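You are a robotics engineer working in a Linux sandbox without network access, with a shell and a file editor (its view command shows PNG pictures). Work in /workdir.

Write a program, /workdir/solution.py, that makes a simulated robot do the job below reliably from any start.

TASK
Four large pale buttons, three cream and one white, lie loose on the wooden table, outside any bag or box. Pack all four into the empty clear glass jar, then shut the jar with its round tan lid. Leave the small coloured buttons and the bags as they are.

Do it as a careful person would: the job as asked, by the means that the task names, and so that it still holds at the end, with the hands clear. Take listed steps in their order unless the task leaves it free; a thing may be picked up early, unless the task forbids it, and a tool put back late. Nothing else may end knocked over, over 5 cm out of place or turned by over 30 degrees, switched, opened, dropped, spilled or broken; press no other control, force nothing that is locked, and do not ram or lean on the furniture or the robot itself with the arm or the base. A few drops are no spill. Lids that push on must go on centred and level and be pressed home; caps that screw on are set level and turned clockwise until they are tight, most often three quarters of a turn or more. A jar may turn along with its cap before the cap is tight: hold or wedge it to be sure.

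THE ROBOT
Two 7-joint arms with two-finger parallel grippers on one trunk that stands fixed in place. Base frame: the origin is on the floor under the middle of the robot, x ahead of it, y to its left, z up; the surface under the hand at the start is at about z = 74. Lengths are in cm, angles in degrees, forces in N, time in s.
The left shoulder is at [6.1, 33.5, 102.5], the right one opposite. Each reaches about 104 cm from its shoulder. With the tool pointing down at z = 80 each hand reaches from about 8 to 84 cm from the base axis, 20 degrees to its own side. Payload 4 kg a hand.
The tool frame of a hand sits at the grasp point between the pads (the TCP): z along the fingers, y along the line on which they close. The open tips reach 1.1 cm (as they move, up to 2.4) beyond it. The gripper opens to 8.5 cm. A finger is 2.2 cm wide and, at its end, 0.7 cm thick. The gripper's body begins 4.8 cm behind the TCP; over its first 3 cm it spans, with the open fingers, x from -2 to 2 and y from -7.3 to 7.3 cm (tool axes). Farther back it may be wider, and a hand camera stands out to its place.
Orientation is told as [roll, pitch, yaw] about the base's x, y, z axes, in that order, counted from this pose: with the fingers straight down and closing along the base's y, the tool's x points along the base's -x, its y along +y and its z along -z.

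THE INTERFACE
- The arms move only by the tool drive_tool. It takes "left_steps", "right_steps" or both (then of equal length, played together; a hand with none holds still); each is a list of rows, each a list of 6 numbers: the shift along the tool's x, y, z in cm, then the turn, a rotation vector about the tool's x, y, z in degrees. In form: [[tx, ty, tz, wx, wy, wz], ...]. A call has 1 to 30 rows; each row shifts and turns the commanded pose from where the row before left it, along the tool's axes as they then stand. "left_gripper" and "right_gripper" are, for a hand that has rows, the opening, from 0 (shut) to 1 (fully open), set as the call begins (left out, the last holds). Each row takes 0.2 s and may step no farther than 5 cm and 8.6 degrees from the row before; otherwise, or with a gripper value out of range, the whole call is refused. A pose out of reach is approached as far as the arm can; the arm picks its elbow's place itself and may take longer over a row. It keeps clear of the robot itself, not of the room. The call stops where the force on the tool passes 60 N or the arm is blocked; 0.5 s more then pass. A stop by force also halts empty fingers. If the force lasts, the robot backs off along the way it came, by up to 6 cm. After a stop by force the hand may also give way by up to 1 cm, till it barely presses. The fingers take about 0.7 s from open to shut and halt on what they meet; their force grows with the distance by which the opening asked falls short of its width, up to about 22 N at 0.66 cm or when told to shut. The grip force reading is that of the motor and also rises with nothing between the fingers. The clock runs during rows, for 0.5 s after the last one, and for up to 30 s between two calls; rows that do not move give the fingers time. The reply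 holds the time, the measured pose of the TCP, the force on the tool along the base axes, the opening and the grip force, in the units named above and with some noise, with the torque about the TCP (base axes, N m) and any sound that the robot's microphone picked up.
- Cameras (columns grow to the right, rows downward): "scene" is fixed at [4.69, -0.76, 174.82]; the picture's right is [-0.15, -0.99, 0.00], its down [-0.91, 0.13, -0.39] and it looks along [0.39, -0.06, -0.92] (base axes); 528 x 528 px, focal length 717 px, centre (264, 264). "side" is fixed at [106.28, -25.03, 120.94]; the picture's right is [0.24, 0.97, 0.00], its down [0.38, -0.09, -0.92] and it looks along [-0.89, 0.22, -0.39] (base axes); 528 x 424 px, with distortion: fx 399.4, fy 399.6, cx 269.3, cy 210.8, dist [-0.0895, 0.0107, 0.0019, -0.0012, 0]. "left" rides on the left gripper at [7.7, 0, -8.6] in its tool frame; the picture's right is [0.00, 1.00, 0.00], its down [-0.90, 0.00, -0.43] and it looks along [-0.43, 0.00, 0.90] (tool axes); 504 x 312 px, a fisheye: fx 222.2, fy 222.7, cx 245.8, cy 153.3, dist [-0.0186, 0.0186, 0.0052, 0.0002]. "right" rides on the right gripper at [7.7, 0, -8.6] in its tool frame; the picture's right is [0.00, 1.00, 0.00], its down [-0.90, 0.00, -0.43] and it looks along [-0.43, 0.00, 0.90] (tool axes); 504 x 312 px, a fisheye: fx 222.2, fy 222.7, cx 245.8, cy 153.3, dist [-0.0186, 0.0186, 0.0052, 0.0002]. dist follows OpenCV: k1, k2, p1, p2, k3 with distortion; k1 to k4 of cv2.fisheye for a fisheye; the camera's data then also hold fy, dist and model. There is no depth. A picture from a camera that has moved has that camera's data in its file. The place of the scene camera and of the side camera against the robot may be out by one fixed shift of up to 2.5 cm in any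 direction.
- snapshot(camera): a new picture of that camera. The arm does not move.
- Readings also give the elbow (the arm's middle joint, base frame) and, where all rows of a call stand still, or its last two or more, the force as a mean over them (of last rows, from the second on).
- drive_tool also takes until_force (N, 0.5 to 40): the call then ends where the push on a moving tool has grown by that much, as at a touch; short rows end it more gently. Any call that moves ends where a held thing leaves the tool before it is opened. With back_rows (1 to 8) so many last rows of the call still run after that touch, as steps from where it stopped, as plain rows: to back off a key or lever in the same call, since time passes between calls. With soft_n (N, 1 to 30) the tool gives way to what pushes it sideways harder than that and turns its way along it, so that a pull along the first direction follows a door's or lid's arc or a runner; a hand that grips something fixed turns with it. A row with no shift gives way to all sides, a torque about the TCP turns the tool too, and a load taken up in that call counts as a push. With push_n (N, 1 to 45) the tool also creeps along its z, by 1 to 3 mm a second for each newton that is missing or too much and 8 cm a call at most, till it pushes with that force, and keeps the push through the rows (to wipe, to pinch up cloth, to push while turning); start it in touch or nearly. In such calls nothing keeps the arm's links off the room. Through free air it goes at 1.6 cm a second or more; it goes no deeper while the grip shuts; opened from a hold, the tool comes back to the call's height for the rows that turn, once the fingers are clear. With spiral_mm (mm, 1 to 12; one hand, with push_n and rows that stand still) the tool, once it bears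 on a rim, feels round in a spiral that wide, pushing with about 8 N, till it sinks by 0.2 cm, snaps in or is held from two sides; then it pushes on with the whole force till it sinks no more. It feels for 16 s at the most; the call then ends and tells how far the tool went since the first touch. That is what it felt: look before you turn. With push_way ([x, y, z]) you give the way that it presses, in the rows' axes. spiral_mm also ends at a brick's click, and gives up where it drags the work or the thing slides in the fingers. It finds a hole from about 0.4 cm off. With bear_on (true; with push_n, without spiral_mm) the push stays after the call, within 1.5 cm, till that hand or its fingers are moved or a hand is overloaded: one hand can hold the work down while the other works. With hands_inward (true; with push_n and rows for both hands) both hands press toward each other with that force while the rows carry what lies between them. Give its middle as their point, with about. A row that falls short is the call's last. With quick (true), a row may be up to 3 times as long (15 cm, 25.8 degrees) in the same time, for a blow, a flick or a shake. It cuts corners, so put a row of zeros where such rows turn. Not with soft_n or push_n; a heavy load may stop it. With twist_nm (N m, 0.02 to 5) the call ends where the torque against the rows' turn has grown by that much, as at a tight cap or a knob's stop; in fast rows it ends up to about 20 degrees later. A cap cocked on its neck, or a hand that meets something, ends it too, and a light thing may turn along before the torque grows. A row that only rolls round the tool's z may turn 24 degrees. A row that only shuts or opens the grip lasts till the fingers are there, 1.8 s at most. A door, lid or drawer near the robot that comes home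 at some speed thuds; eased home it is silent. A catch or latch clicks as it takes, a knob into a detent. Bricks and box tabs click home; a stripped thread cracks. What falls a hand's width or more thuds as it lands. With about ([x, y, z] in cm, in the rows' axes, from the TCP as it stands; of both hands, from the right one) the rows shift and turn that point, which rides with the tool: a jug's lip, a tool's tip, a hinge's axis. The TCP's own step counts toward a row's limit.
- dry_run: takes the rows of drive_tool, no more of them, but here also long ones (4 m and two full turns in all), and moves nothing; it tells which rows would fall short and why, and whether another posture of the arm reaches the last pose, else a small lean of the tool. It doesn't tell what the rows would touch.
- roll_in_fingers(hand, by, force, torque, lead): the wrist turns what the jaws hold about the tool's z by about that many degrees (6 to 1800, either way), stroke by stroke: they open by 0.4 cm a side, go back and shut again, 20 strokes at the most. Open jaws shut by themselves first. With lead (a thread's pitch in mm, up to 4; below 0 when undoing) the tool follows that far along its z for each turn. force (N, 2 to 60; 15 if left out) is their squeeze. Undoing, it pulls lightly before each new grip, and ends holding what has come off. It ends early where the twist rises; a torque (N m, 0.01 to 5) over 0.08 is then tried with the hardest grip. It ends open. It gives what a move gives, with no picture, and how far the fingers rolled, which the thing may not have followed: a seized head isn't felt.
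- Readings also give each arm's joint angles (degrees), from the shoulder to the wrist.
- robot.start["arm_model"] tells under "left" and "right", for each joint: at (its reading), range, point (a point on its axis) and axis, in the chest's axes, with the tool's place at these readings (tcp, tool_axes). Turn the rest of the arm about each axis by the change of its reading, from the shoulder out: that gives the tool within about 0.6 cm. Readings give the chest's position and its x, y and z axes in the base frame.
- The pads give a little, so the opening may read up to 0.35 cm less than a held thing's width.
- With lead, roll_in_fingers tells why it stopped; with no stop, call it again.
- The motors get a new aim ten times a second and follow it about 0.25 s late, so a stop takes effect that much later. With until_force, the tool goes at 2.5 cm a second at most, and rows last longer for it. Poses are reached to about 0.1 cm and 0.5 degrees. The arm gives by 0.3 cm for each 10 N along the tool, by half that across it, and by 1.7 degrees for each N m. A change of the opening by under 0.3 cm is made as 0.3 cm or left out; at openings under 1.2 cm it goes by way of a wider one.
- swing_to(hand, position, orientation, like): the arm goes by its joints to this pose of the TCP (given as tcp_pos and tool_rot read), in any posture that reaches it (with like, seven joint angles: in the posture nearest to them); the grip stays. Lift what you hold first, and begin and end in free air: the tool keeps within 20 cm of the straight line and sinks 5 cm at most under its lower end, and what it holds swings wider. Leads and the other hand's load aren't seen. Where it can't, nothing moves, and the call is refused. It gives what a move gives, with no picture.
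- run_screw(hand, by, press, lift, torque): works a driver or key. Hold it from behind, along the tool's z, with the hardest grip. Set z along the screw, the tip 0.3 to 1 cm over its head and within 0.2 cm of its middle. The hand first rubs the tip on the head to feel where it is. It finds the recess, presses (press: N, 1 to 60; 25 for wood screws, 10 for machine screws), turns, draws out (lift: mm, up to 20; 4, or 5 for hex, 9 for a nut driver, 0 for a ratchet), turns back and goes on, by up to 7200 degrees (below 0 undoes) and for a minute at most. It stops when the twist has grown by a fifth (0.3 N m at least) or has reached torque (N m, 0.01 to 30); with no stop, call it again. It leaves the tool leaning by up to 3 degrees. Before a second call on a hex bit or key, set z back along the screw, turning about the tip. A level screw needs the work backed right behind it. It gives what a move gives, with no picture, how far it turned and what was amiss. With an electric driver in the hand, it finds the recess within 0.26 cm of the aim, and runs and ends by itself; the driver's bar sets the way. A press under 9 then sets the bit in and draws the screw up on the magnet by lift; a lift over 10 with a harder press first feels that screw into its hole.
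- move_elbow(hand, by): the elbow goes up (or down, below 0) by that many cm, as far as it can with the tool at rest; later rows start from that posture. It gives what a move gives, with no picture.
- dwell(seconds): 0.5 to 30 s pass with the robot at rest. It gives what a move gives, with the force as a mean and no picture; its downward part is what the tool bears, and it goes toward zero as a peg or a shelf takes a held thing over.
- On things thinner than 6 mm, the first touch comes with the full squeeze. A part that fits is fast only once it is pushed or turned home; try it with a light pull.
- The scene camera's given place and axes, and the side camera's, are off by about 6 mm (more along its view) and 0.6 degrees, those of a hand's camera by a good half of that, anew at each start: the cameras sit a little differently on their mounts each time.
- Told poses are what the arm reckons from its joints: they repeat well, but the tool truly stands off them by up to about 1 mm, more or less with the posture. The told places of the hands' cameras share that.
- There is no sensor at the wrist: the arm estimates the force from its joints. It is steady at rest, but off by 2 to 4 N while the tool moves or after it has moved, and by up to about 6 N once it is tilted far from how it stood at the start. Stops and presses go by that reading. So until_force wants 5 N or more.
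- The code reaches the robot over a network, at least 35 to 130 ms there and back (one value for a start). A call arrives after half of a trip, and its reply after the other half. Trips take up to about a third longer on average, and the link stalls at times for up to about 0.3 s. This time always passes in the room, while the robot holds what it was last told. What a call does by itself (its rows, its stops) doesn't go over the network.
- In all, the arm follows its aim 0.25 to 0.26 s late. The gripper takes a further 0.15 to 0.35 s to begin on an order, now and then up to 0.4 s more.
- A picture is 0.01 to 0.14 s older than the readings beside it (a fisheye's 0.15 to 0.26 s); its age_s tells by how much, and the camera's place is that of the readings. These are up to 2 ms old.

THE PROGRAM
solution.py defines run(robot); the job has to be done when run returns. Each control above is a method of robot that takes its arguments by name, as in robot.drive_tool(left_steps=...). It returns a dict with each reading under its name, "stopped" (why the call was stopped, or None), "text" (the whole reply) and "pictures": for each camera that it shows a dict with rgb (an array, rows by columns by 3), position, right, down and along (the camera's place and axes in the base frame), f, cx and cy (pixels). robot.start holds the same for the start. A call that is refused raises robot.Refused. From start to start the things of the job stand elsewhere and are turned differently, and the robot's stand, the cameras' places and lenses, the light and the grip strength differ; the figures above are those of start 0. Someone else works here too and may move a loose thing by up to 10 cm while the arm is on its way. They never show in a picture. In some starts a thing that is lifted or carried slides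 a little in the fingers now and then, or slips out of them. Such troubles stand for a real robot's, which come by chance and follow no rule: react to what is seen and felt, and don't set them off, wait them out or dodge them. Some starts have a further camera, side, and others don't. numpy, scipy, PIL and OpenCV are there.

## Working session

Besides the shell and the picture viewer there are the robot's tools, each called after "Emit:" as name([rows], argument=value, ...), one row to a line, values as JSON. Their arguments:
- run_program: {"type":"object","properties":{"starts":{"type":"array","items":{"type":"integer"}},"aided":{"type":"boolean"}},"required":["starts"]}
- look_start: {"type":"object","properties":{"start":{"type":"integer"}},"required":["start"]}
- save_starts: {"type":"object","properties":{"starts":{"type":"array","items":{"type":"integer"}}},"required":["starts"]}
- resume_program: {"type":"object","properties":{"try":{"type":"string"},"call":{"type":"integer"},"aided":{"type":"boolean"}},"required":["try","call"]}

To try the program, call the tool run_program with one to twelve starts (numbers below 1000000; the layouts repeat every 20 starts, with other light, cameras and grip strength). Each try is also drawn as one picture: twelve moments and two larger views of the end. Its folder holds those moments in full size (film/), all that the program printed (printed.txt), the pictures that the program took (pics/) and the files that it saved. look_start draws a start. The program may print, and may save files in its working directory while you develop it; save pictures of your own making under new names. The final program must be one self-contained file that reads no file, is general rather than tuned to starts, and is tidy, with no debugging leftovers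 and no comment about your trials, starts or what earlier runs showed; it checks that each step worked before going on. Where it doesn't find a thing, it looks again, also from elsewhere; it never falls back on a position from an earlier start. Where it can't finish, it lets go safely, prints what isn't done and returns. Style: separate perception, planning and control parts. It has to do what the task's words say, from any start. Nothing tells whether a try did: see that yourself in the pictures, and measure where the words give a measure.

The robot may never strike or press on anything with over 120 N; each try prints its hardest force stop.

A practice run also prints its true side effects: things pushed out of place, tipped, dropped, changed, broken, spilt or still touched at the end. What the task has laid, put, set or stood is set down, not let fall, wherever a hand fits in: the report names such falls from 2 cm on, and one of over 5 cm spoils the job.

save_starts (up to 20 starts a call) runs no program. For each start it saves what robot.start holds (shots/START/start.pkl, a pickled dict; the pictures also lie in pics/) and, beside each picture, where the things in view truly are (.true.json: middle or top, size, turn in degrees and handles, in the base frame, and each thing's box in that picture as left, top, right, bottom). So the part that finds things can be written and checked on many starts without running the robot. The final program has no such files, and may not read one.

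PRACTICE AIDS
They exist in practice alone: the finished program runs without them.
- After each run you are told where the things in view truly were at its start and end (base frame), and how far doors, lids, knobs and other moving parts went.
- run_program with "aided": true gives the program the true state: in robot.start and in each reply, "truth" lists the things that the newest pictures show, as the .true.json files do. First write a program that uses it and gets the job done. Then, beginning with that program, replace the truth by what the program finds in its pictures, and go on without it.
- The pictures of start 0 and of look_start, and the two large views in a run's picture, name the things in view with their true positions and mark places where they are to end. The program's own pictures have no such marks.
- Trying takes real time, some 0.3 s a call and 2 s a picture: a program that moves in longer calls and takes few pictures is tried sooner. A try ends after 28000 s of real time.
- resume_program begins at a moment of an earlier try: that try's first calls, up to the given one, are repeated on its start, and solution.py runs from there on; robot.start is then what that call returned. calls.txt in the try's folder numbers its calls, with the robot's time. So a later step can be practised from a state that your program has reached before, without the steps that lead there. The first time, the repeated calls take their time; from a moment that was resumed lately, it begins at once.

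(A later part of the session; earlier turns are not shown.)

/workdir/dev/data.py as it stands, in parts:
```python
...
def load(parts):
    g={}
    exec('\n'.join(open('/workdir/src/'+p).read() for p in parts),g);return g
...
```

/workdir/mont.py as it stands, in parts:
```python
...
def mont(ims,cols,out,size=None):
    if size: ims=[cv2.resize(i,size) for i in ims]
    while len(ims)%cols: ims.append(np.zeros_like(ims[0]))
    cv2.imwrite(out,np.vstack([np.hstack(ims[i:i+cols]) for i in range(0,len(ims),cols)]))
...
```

Emit:
run_program(starts=[101,102,103,104,105,106,107,108,109,110])

```text
start 101: the program ran to its end; ended at 212 s after 132 calls; force stops 0; side effects: none; picture: runs/027_start101/film.png
truly, at the start (base frame, cm): large button middle [57.7, -10.5, 74.2], turned -87.0 degrees; glass storage jar middle [42.6, -0.9, 80.6], turned -60.0 degrees; large button middle [23.0, -1.7, 74.2], turned -138.0 degrees; large button middle [33.8, -12.7, 74.2], turned 148.0 degrees; large button middle [35.7, 14.3, 74.2], turned -19.0 degrees; lid middle [40.0, -23.0, 75.0], turned 90.0 degrees; bag of safety pins middle [60.6, 10.6, 74.7], turned 90.0 degrees; bag of white labels middle [62.9, 11.3, 75.1], turned 90.0 degrees
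truly, at the end (base frame, cm): large button middle [43.3, -0.3, 74.8], turned 13.0 degrees; glass storage jar middle [42.6, -0.8, 80.6], turned -60.0 degrees; large button middle [43.6, 0.5, 75.1], turned -161.0 degrees; large button middle [42.0, -1.8, 74.6], turned 141.0 degrees; large button middle [42.4, 1.7, 74.6], turned 0.0 degrees; sack of offcuts middle [66.0, 52.8, 85.4], turned 90.0 degrees; button middle [29.8, 68.7, 74.9], turned 164.0 degrees; large button middle [30.9, 71.3, 75.3], turned 136.0 degrees; large button middle [31.6, 70.6, 74.6], turned 163.0 degrees; large button middle [31.3, 71.1, 75.0], turned 123.0 degrees; button middle [33.1, 72.0, 74.9], turned 93.0 degrees; large button middle [28.6, 70.6, 75.0], turned 143.0 degrees; large button middle [28.5, 70.4, 74.6], turned 130.0 degrees; large button middle [31.4, 73.9, 75.3], turned 134.0 degrees; large button middle [31.3, 73.6, 74.6], turned 163.0 degrees; button middle [33.1, 74.6, 74.6], turned 163.0 degrees
The buttons are in the jar and its lid is pressed home.

start 102: the program ran to its end; ended at 199 s after 120 calls; force stops 0; side effects: none; picture: runs/027_start102/film.png
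truly, at the start (base frame, cm): large button middle [54.8, -10.1, 74.2], turned 104.0 degrees; glass storage jar middle [48.7, 1.6, 80.6], turned -143.0 degrees; large button middle [24.7, 2.3, 74.2], turned 98.0 degrees; large button middle [21.6, 8.7, 74.2], turned -118.0 degrees; large button middle [25.4, 25.9, 74.2], turned -105.0 degrees; bag of safety pins middle [60.6, 10.6, 74.7], turned 90.0 degrees; bag of white labels middle [62.9, 11.3, 75.1], turned 90.0 degrees; lid middle [40.0, -23.0, 75.0], turned 90.0 degrees; bag of olive buttons middle [68.2, 17.2, 74.7], turned 90.0 degrees; bag of slate buttons middle [69.2, 13.8, 75.0], turned 90.0 degrees; bag of brass rings middle [69.3, 8.7, 74.8], turned 90.0 degrees; bag of black cord ends middle [66.5, 2.1, 74.7], turned 90.0 degrees
truly, at the end (base frame, cm): large button middle [48.0, 3.6, 74.8], turned 126.0 degrees; glass storage jar middle [48.7, 1.7, 80.6], turned -143.0 degrees; large button middle [49.5, 2.5, 74.6], turned 117.0 degrees; large button middle [47.4, -0.3, 74.8], turned -119.0 degrees; large button middle [48.6, 1.3, 74.8], turned -110.0 degrees; sack of offcuts middle [66.0, 52.8, 85.4], turned 90.0 degrees; button middle [29.8, 68.7, 74.9], turned 164.0 degrees; large button middle [30.9, 71.3, 75.3], turned 136.0 degrees; large button middle [31.6, 70.6, 74.6], turned 163.0 degrees; large button middle [31.3, 71.1, 75.0], turned 123.0 degrees; button middle [33.1, 72.0, 74.9], turned 93.0 degrees; large button middle [28.6, 70.6, 75.0], turned 143.0 degrees; large button middle [28.5, 70.4, 74.6], turned 130.0 degrees; large button middle [31.4, 73.9, 75.3], turned 134.0 degrees; large button middle [31.3, 73.6, 74.6], turned 163.0 degrees; button middle [33.1, 74.6, 74.6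], turned 163.0 degrees
The buttons are in the jar and its lid is pressed home.

start 103: the program ran to its end; ended at 216 s after 133 calls; force stops 0; side effects: none; picture: runs/027_start103/film.png
truly, at the start (base frame, cm): large button middle [59.7, -22.2, 74.2], turned 85.0 degrees; glass storage jar middle [34.8, 3.7, 80.6], turned 86.0 degrees; large button middle [42.1, 8.7, 74.2], turned 3.0 degrees; large button middle [47.1, 16.7, 74.2], turned 163.0 degrees; large button middle [28.9, 37.3, 74.2], turned 109.0 degrees; lid middle [40.0, -13.0, 75.0], turned 90.0 degrees; bag of safety pins middle [60.6, 20.5, 74.7], turned 90.0 degrees; bag of white labels middle [62.9, 21.2, 75.1], turned 90.0 degrees
truly, at the end (base frame, cm): large button middle [30.9, -3.8, 74.6], turned 98.0 degrees; glass storage jar middle [30.8, -4.0, 80.6], turned 78.0 degrees; large button middle [30.1, -1.9, 74.6], turned 7.0 degrees; large button middle [30.8, -3.7, 75.0], turned 151.0 degrees; large button middle [30.7, -4.1, 75.3], turned 121.0 degrees; sack of offcuts middle [66.0, 62.8, 85.4], turned 90.0 degrees
The buttons are in the jar and its lid is pressed home.

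start 104: the program ran to its end; ended at 205 s after 126 calls; force stops 0; side effects: none; picture: runs/027_start104/film.png
truly, at the start (base frame, cm): large button middle [57.1, -10.4, 74.2], turned 147.0 degrees; glass storage jar middle [41.5, 12.9, 80.6], turned -136.0 degrees; large button middle [27.1, 2.8, 74.2], turned -27.0 degrees; large button middle [50.1, 4.0, 74.2], turned -2.0 degrees; large button middle [34.5, 28.6, 74.2], turned 96.0 degrees; lid middle [40.0, -23.0, 75.0], turned 90.0 degrees
truly, at the end (base frame, cm): large button middle [40.9, 10.6, 74.6], turned -173.0 degrees; glass storage jar middle [41.5, 12.9, 80.6], turned -136.0 degrees; large button middle [41.5, 12.9, 74.6], turned -22.0 degrees; large button middle [42.4, 12.2, 74.9], turned 0.0 degrees; large button middle [39.1, 13.8, 74.6], turned -17.0 degrees; sack of offcuts middle [66.0, 52.8, 85.4], turned 90.0 degrees; large button middle [30.9, 71.3, 75.3], turned 136.0 degrees; large button middle [31.3, 71.1, 75.0], turned 123.0 degrees; button middle [33.1, 72.0, 74.9], turned 93.0 degrees; large button middle [28.6, 70.6, 75.0], turned 143.0 degrees; large button middle [31.4, 73.9, 75.3], turned 134.0 degrees; lid middle [41.5, 12.9, 87.4], turned 89.0 degrees; button middle [33.1, 74.6, 74.6], turned 163.0 degrees; large button middle [29.1, 73.5, 74.9], turned 161.0 degrees; large button middle [29.3, 74.9, 75.3], turned 133.0 degrees; large button middle [27.1, 73.5, 75.3], turned 153.0 degrees
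The buttons are in the jar and its lid is pressed home.

start 105: the program ran to its end; ended at 208 s after 125 calls; force stops 0; side effects: none; picture: runs/027_start105/film.png
truly, at the start (base frame, cm): large button middle [57.9, -18.3, 74.2], turned 61.0 degrees; glass storage jar middle [53.0, -7.9, 80.6], turned -92.0 degrees; large button middle [40.1, -31.7, 74.2], turned -10.0 degrees; large button middle [40.0, 31.8, 74.2], turned 37.0 degrees; large button middle [52.5, -0.9, 74.2], turned -3.0 degrees; lid middle [40.0, -23.0, 75.0], turned 90.0 degrees; bag of safety pins middle [60.6, 10.5, 74.7], turned 90.0 degrees; bag of white labels middle [62.9, 11.2, 75.1], turned 90.0 degrees; bag of black cord ends middle [66.5, 2.1, 74.7], turned 90.0 degrees; bag of brass rings middle [69.3, 8.7, 74.8], turned 90.0 degrees; bag of olive buttons middle [68.2, 17.1, 74.7], turned 90.0 degrees; bag of slate buttons middle [69.2, 13.7, 75.0], turned 90.0 degrees; bag of trouser hooks middle [70.4, 5.6, 75.0], turned 90.0 degrees
truly, at the end (base frame, cm): large button middle [53.7, -8.9, 74.6], turned 45.0 degrees; glass storage jar middle [53.0, -7.9, 80.6], turned -92.0 degrees; large button middle [51.3, -6.9, 74.6], turned -166.0 degrees; large button middle [52.1, -8.2, 75.0], turned 38.0 degrees; large button middle [53.3, -6.4, 74.8], turned -15.0 degrees; sack of offcuts middle [66.0, 52.8, 85.4], turned 90.0 degrees; large button middle [31.0, 71.3, 75.3], turned 136.0 degrees; large button middle [31.4, 73.9, 75.3], turned 134.0 degrees; large button middle [29.1, 73.5, 74.9], turned 161.0 degrees; large button middle [29.4, 74.8, 75.3], turned 133.0 degrees; large button middle [27.1, 73.5, 75.3], turned 153.0 degrees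; sorting tray middle [29.0, 74.5, 75.2], turned 90.0 degrees; large button middle [32.9, 78.0, 75.0], turned 128.0 degrees
The buttons are in the jar and its lid is pressed home.

start 106: the program ran to its end; ended at 251 s after 140 calls; force stops 0; side effects: none; picture: runs/027_start106/film.png
truly, at the start (base frame, cm): large button middle [70.3, -21.0, 74.2], turned 63.0 degrees; glass storage jar middle [32.6, 9.3, 80.6], turned -28.0 degrees; large button middle [54.4, -21.7, 74.2], turned 0.0 degrees; large button middle [32.9, 35.9, 74.2], turned -43.0 degrees; large button middle [51.7, 25.2, 74.2], turned -81.0 degrees; bag of safety pins middle [65.6, 15.5, 74.7], turned 90.0 degrees
truly, at the end (base frame, cm): large button middle [34.0, 9.3, 74.8], turned 59.0 degrees; glass storage jar middle [32.6, 9.3, 80.6], turned -28.0 degrees; large button middle [32.5, 9.4, 74.6], turned -16.0 degrees; large button middle [31.8, 11.9, 74.6], turned 73.0 degrees; large button middle [30.2, 10.3, 74.6], turned -89.0 degrees; sack of offcuts middle [71.0, 57.8, 85.4], turned 90.0 degrees; large button middle [36.0, 76.3, 75.3], turned 136.0 degrees; large button middle [33.6, 75.5, 75.0], turned 143.0 degrees; large button middle [36.4, 78.9, 75.3], turned 134.0 degrees; large button middle [34.1, 78.5, 74.9], turned 161.0 degrees
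The lid slipped out of the fingers.
The buttons are in the jar and its lid is pressed home.

start 107: the program ran to its end; ended at 237 s after 135 calls; force stops 0; side effects: none; picture: runs/027_start107/film.png
truly, at the start (base frame, cm): large button middle [63.7, -28.1, 74.2], turned 106.0 degrees; glass storage jar middle [29.9, 3.8, 80.6], turned -77.0 degrees; large button middle [36.3, 12.8, 74.2], turned -79.0 degrees; large button middle [32.0, 24.4, 74.2], turned 116.0 degrees; large button middle [55.7, 40.5, 74.2], turned 12.0 degrees; lid middle [45.0, -18.0, 75.0], turned 90.0 degrees
truly, at the end (base frame, cm): large button middle [31.5, 2.1, 74.6], turned -124.0 degrees; glass storage jar middle [29.9, 3.8, 80.6], turned -77.0 degrees; large button middle [29.6, 5.7, 74.6], turned -78.0 degrees; large button middle [29.8, 4.4, 74.9], turned 93.0 degrees; large button middle [29.5, 2.3, 74.8], turned 3.0 degrees; sack of offcuts middle [71.0, 57.8, 85.4], turned 90.0 degrees
A button slipped out of the fingers.
The lid slipped out of the fingers.
The buttons are in the jar and its lid is pressed home.

start 108: the program ran to its end; ended at 276 s after 164 calls; force stops 0; side effects: none; picture: runs/027_start108/film.png
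truly, at the start (base frame, cm): large button middle [76.4, -30.0, 74.2], turned -54.0 degrees; glass storage jar middle [64.3, -1.6, 80.6], turned -8.0 degrees; large button middle [49.7, -34.9, 74.2], turned 121.0 degrees; large button middle [40.9, 17.8, 74.2], turned -84.0 degrees; large button middle [60.3, 33.0, 74.2], turned -113.0 degrees; lid middle [60.0, -28.0, 75.0], turned 90.0 degrees
truly, at the end (base frame, cm): large button middle [65.0, 1.0, 74.6], turned -59.0 degrees; glass storage jar middle [64.3, -1.5, 80.6], turned -8.0 degrees; large button middle [64.7, -2.1, 74.6], turned 143.0 degrees; large button middle [63.5, -1.7, 74.9], turned -51.0 degrees; large button middle [66.8, -1.3, 74.6], turned -117.0 degrees; button middle [44.9, 65.2, 74.9], turned 120.0 degrees; large button middle [45.1, 64.6, 74.6], turned 104.0 degrees; large button middle [48.6, 65.6, 75.0], turned 143.0 degrees; large button middle [50.9, 66.4, 75.3], turned 136.0 degrees; large button middle [51.3, 66.1, 75.0], turned 123.0 degrees; large button middle [45.8, 67.0, 74.6], turned 157.0 degrees; large button middle [51.6, 65.6, 74.6], turned 163.0 degrees; large button middle [47.1, 68.5, 75.3], turned 153.0 degrees; large button middle [49.1, 68.5, 74.9], turned 161.0 degrees; button middle [53.1, 67.0, 74.9], turned 93.0 degrees; large button middle [51.4, 68.9, 75.3], turned 134.0 degrees
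A button slipped out of the fingers.
The buttons are in the jar and its lid is pressed home.

start 109: the program ran to its end; ended at 264 s after 153 calls; force stops 0; side effects: none; picture: runs/027_start109/film.png
truly, at the start (base frame, cm): large button middle [58.9, -4.2, 74.2], turned 92.0 degrees; glass storage jar middle [47.4, 3.9, 80.6], turned -71.0 degrees; large button middle [51.3, -11.7, 74.2], turned 43.0 degrees; large button middle [40.8, 34.2, 74.2], turned -71.0 degrees; large button middle [30.2, 36.8, 74.2], turned 20.0 degrees; lid middle [40.0, -13.0, 75.0], turned 90.0 degrees
truly, at the end (base frame, cm): large button middle [47.4, 4.1, 75.0], turned 91.0 degrees; glass storage jar middle [47.3, 4.0, 80.6], turned -71.0 degrees; large button middle [47.6, 4.2, 74.6], turned 45.0 degrees; large button middle [45.6, 3.0, 74.6], turned 77.0 degrees; large button middle [49.1, 5.1, 75.0], turned -151.0 degrees; sack of offcuts middle [66.0, 62.8, 85.4], turned 90.0 degrees
A button slipped out of the fingers.
The buttons are in the jar and its lid is pressed home.

start 110: the program ran to its end; ended at 216 s after 123 calls; force stops 0; side effects: none; picture: runs/027_start110/film.png
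truly, at the start (base frame, cm): large button middle [65.5, -19.8, 74.2], turned -114.0 degrees; glass storage jar middle [27.2, -22.1, 80.6], turned 57.0 degrees; large button middle [42.9, -15.6, 74.2], turned -127.0 degrees; large button middle [27.7, 1.9, 74.2], turned 48.0 degrees; large button middle [37.4, 13.6, 74.2], turned 133.0 degrees; bag of safety pins middle [60.6, 10.5, 74.7], turned 90.0 degrees; bag of black cord ends middle [66.5, 2.1, 74.7], turned 90.0 degrees; bag of white labels middle [62.9, 11.2, 75.1], turned 90.0 degrees; bag of black buttons middle [69.5, -2.8, 74.4], turned 90.0 degrees; bag of brass rings middle [69.3, 8.7, 74.8], turned 90.0 degrees; zip bag middle [72.0, -3.3, 74.7]; bag of trouser hooks middle [70.4, 5.6, 75.0], turned 90.0 degrees; zip bag middle [71.5, -10.5, 74.3]; bag of slate buttons middle [69.2, 13.7, 75.0], turned 90.0 degrees; bag of size labels middle [75.4, -0.4, 74.5], turned 90.0 degrees; bag of olive buttons middle [68.2, 17.1, 74.7], turned 90.0 degrees
truly, at the end (base frame, cm): large button middle [27.6, -20.6, 75.5], turned 179.0 degrees; glass storage jar middle [27.2, -22.1, 80.6], turned 57.0 degrees; large button middle [27.1, -22.7, 74.6], turned -123.0 degrees; large button middle [29.5, -23.0, 74.6], turned 67.0 degrees; large button middle [27.3, -23.3, 75.0], turned 154.0 degrees; sack of offcuts middle [66.0, 52.8, 85.4], turned 90.0 degrees; lid middle [27.2, -22.1, 87.4], turned 92.0 degrees; large button middle [31.0, 71.3, 75.3], turned 136.0 degrees; large button middle [31.6, 70.6, 74.6], turned 163.0 degrees; large button middle [31.3, 71.1, 75.0], turned 123.0 degrees; button middle [33.1, 72.0, 74.9], turned 93.0 degrees; large button middle [28.6, 70.5, 75.0], turned 143.0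 degrees; large button middle [28.5, 70.4, 74.6], turned 130.0 degrees; large button middle [31.4, 73.9, 75.3], turned 134.0 degrees; large button middle [31.3, 73.6, 74.6], turned 163.0 degrees; button middle [33.1, 74.6, 74.6], turned 163.0 degrees
The buttons are in the jar and its lid is pressed home.
```

```bash
cd /workdir && md5sum solution.py final.py && ls runs | tail -15 && ls runs/027_start101 runs/027_start101/film && cat mont.py
```

```text
6d624721d71e7a2911cac78e077d5463  solution.py
6d624721d71e7a2911cac78e077d5463  final.py
026_start49
026_start54
026_start56
026_start59
026_start60
027_start101
027_start102
027_start103
027_start104
027_start105
027_start106
027_start107
027_start108
027_start109
027_start110
runs/027_start101:
calls.txt
film
film.png
pics
printed.txt
solution.py

runs/027_start101/film:
00_0s.png
01_17s.png
02_40s.png
03_56s.png
04_78s.png
05_89s.png
06_109s.png
07_121s.png
08_142s.png
09_162s.png
10_191s.png
11_212s.png
import pickle,sys,cv2,numpy as np
def mont(ims,cols,out,size=None):
    if size: ims=[cv2.resize(i,size) for i in ims]
    while len(ims)%cols: ims.append(np.zeros_like(ims[0]))
    cv2.imwrite(out,np.vstack([np.hstack(ims[i:i+cols]) for i in range(0,len(ims),cols)]))
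if __name__=='__main__':
    log=pickle.load(open(sys.argv[1]+'/log.pkl','rb'))
    a,b=int(sys.argv[2]),int(sys.argv[3])
    ims=[]
    for k,(tag,side,r) in list(enumerate(log))[a:b]:
        for c,p in r['pictures'].items():
            im=cv2.resize(p['rgb'][:,:,::-1],(504,312)).copy()
            cv2.putText(im,f'{k} {tag}',(5,20),0,0.6,(0,255,0),2);ims.append(im)
    mont(ims,3,'v/m.png' if len(sys.argv)<5 else sys.argv[4])
```

View /workdir/runs/027_start103/film.png

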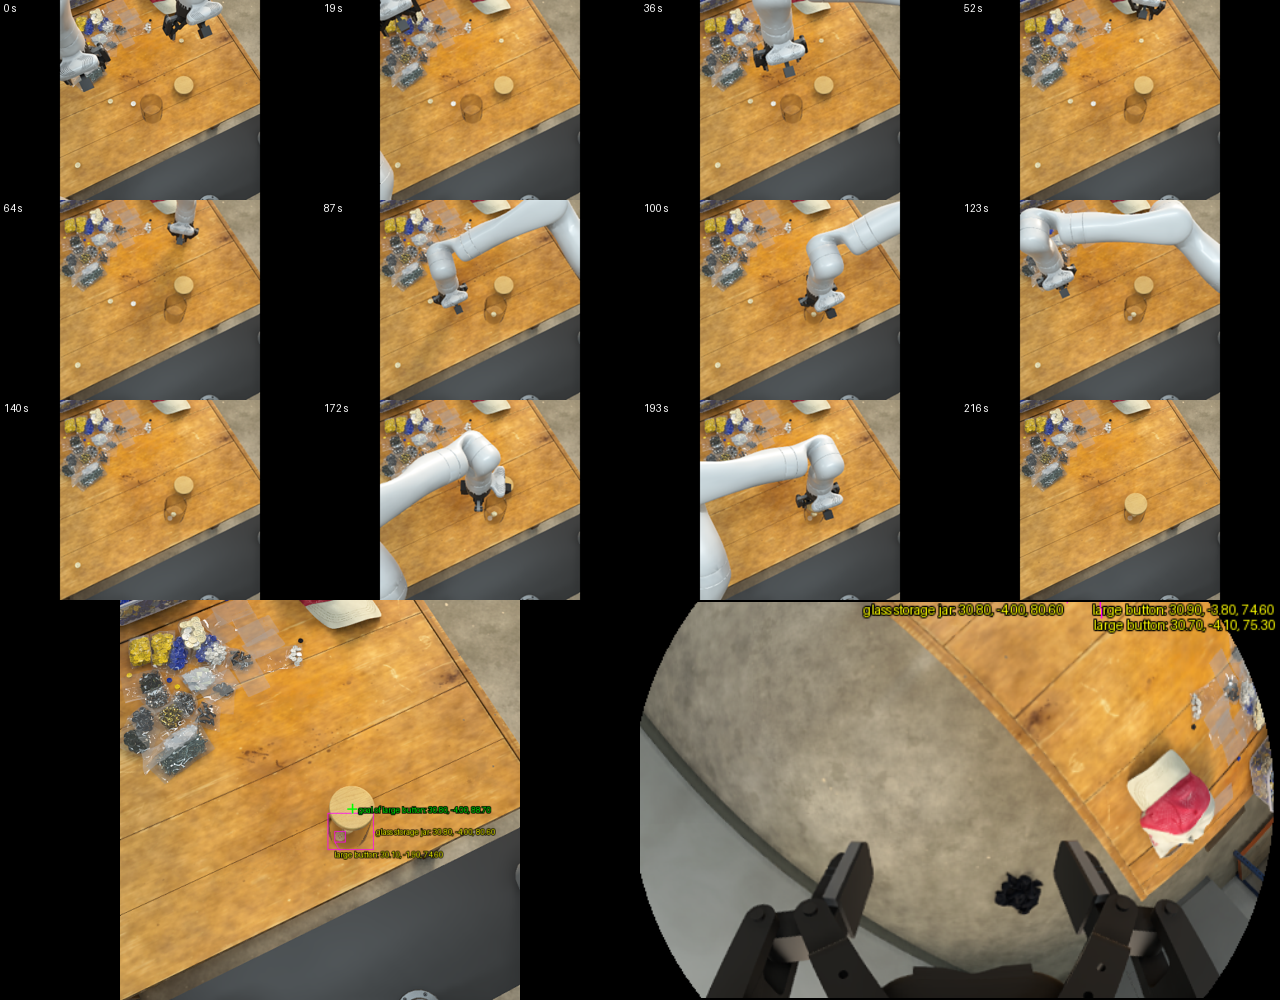

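```bash
cd /workdir && python -c "
import cv2
print(cv2.imread('runs/027_start103/film.png').shape, cv2.imread('runs/027_start103/film/00_0s.png').shape)"; cat runs/027_start103/printed.txt; ls runs/027_start103/pics | tail -8
```

```text
(1000, 1280, 3) (400, 640, 3)
The buttons are in the jar and its lid is pressed home.
133_left.json
133_left.png
140_left.json
140_left.png
146_left.json
146_left.png
150_left.json
150_left.png
```

```bash
cd /workdir && head -40 runs/027_start103/calls.txt | cut -c1-200; python - <<'E'
import json,glob
for f in sorted(glob.glob('runs/027_start103/pics/*.json'))[:22]:
    d=json.load(open(f)); print(f.split('/')[-1], [round(x,1) for x in d['position']])
E
python - <<'E'
import cv2,glob,sys
sys.path.insert(0,'/workdir')
from mont import mont
ims=[]
for s in range(101,111):
    im=cv2.imread(f'/workdir/runs/027_start{s}/film.png')[600:1000,120:520].copy()
    cv2.putText(im,str(s),(5,390),0,0.9,(0,255,0),2); ims.append(im)
mont(ims,4,'/workdir/v/m.png')
E
```

```text
1 2.5 s drive_tool
2 6.4 s swing_to
3 9.2 s drive_tool
4 12.7 s swing_to
5 15.5 s drive_tool
6 15.5 s snapshot
7 17.2 s drive_tool
8 17.3 s snapshot
9 18.8 s drive_tool
10 18.9 s snapshot
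11 22.0 s drive_tool
12 24.9 s drive_tool
13 25.0 s snapshot
14 26.7 s drive_tool
15 26.7 s snapshot
16 28.3 s drive_tool
17 28.3 s snapshot
18 36.1 s drive_tool
19 38.2 s drive_tool
20 38.3 s snapshot
21 39.9 s drive_tool
22 41.6 s drive_tool
23 41.6 s snapshot
24 43.4 s drive_tool
25 43.4 s snapshot
26 45.2 s drive_tool
27 45.2 s snapshot
28 47.0 s drive_tool
29 49.2 s drive_tool
30 49.2 s snapshot
31 52.0 s drive_tool
32 52.1 s snapshot
33 58.1 s drive_tool
34 58.2 s snapshot
35 59.7 s drive_tool
36 61.9 s drive_tool
37 62.8 s drive_tool
38 64.2 s drive_tool
39 66.1 s drive_tool
40 70.7 s drive_tool
000_left.json [34.3, 18.5, 120.9]
000_right.json [36.4, -12.7, 117.7]
000_scene.json [6.1, 15.6, 178.7]
000_side.json [121.3, 7.0, 111.8]
008_left.json [22.5, 16.3, 116.7]
010_left.json [37.3, 14.9, 116.6]
013_left.json [52.4, 14.0, 116.6]
017_right.json [22.6, -16.5, 116.6]
019_right.json [37.4, -14.8, 116.6]
021_right.json [52.3, -14.0, 116.6]
025_right.json [33.1, 4.4, 101.3]
029_right.json [25.6, -6.8, 116.5]
031_right.json [39.5, 1.8, 116.5]
033_right.json [26.4, 7.8, 116.6]
037_right.json [29.3, -4.7, 101.3]
040_right.json [53.7, -17.3, 101.2]
043_right.json [53.6, -17.3, 87.9]
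052_right.json [29.4, -2.8, 101.2]
055_right.json [24.8, 1.1, 94.4]
060_right.json [29.4, -2.7, 101.3]
062_right.json [34.4, 9.0, 101.2]
065_right.json [34.5, 9.0, 87.9]
```

View /workdir/v/m.png

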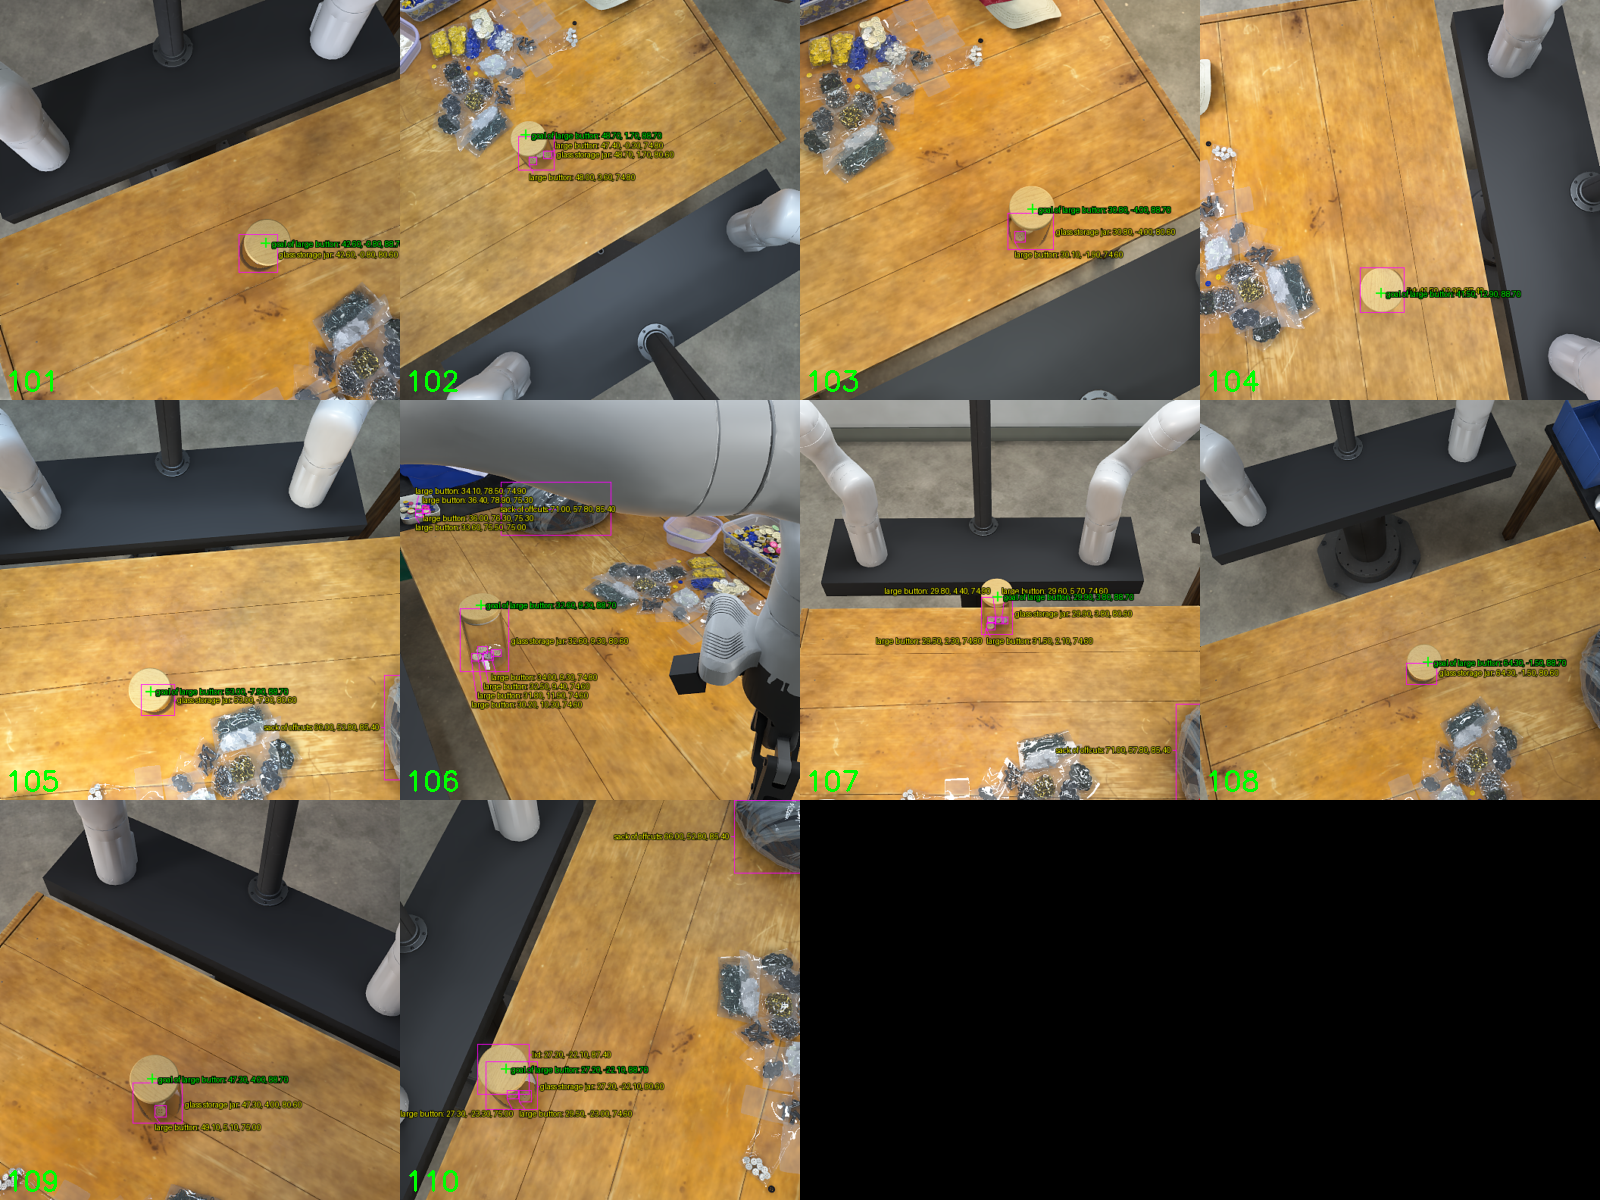

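```bash
cd /workdir && python - <<'E'
import cv2,glob,sys
sys.path.insert(0,'/workdir')
from mont import mont
ims=[]
for s in range(101,111):
    fs=sorted(glob.glob(f'/workdir/runs/027_start{s}/pics/*.png'))
    im=cv2.imread(fs[-1]).copy()
    im=cv2.resize(im,(504,312))
    cv2.putText(im,f"{s} {fs[-1].split('/')[-1]}",(5,20),0,0.6,(0,255,0),2); ims.append(im)
mont(ims,3,'/workdir/v/m.png')
E
```

```text
(no output)
```

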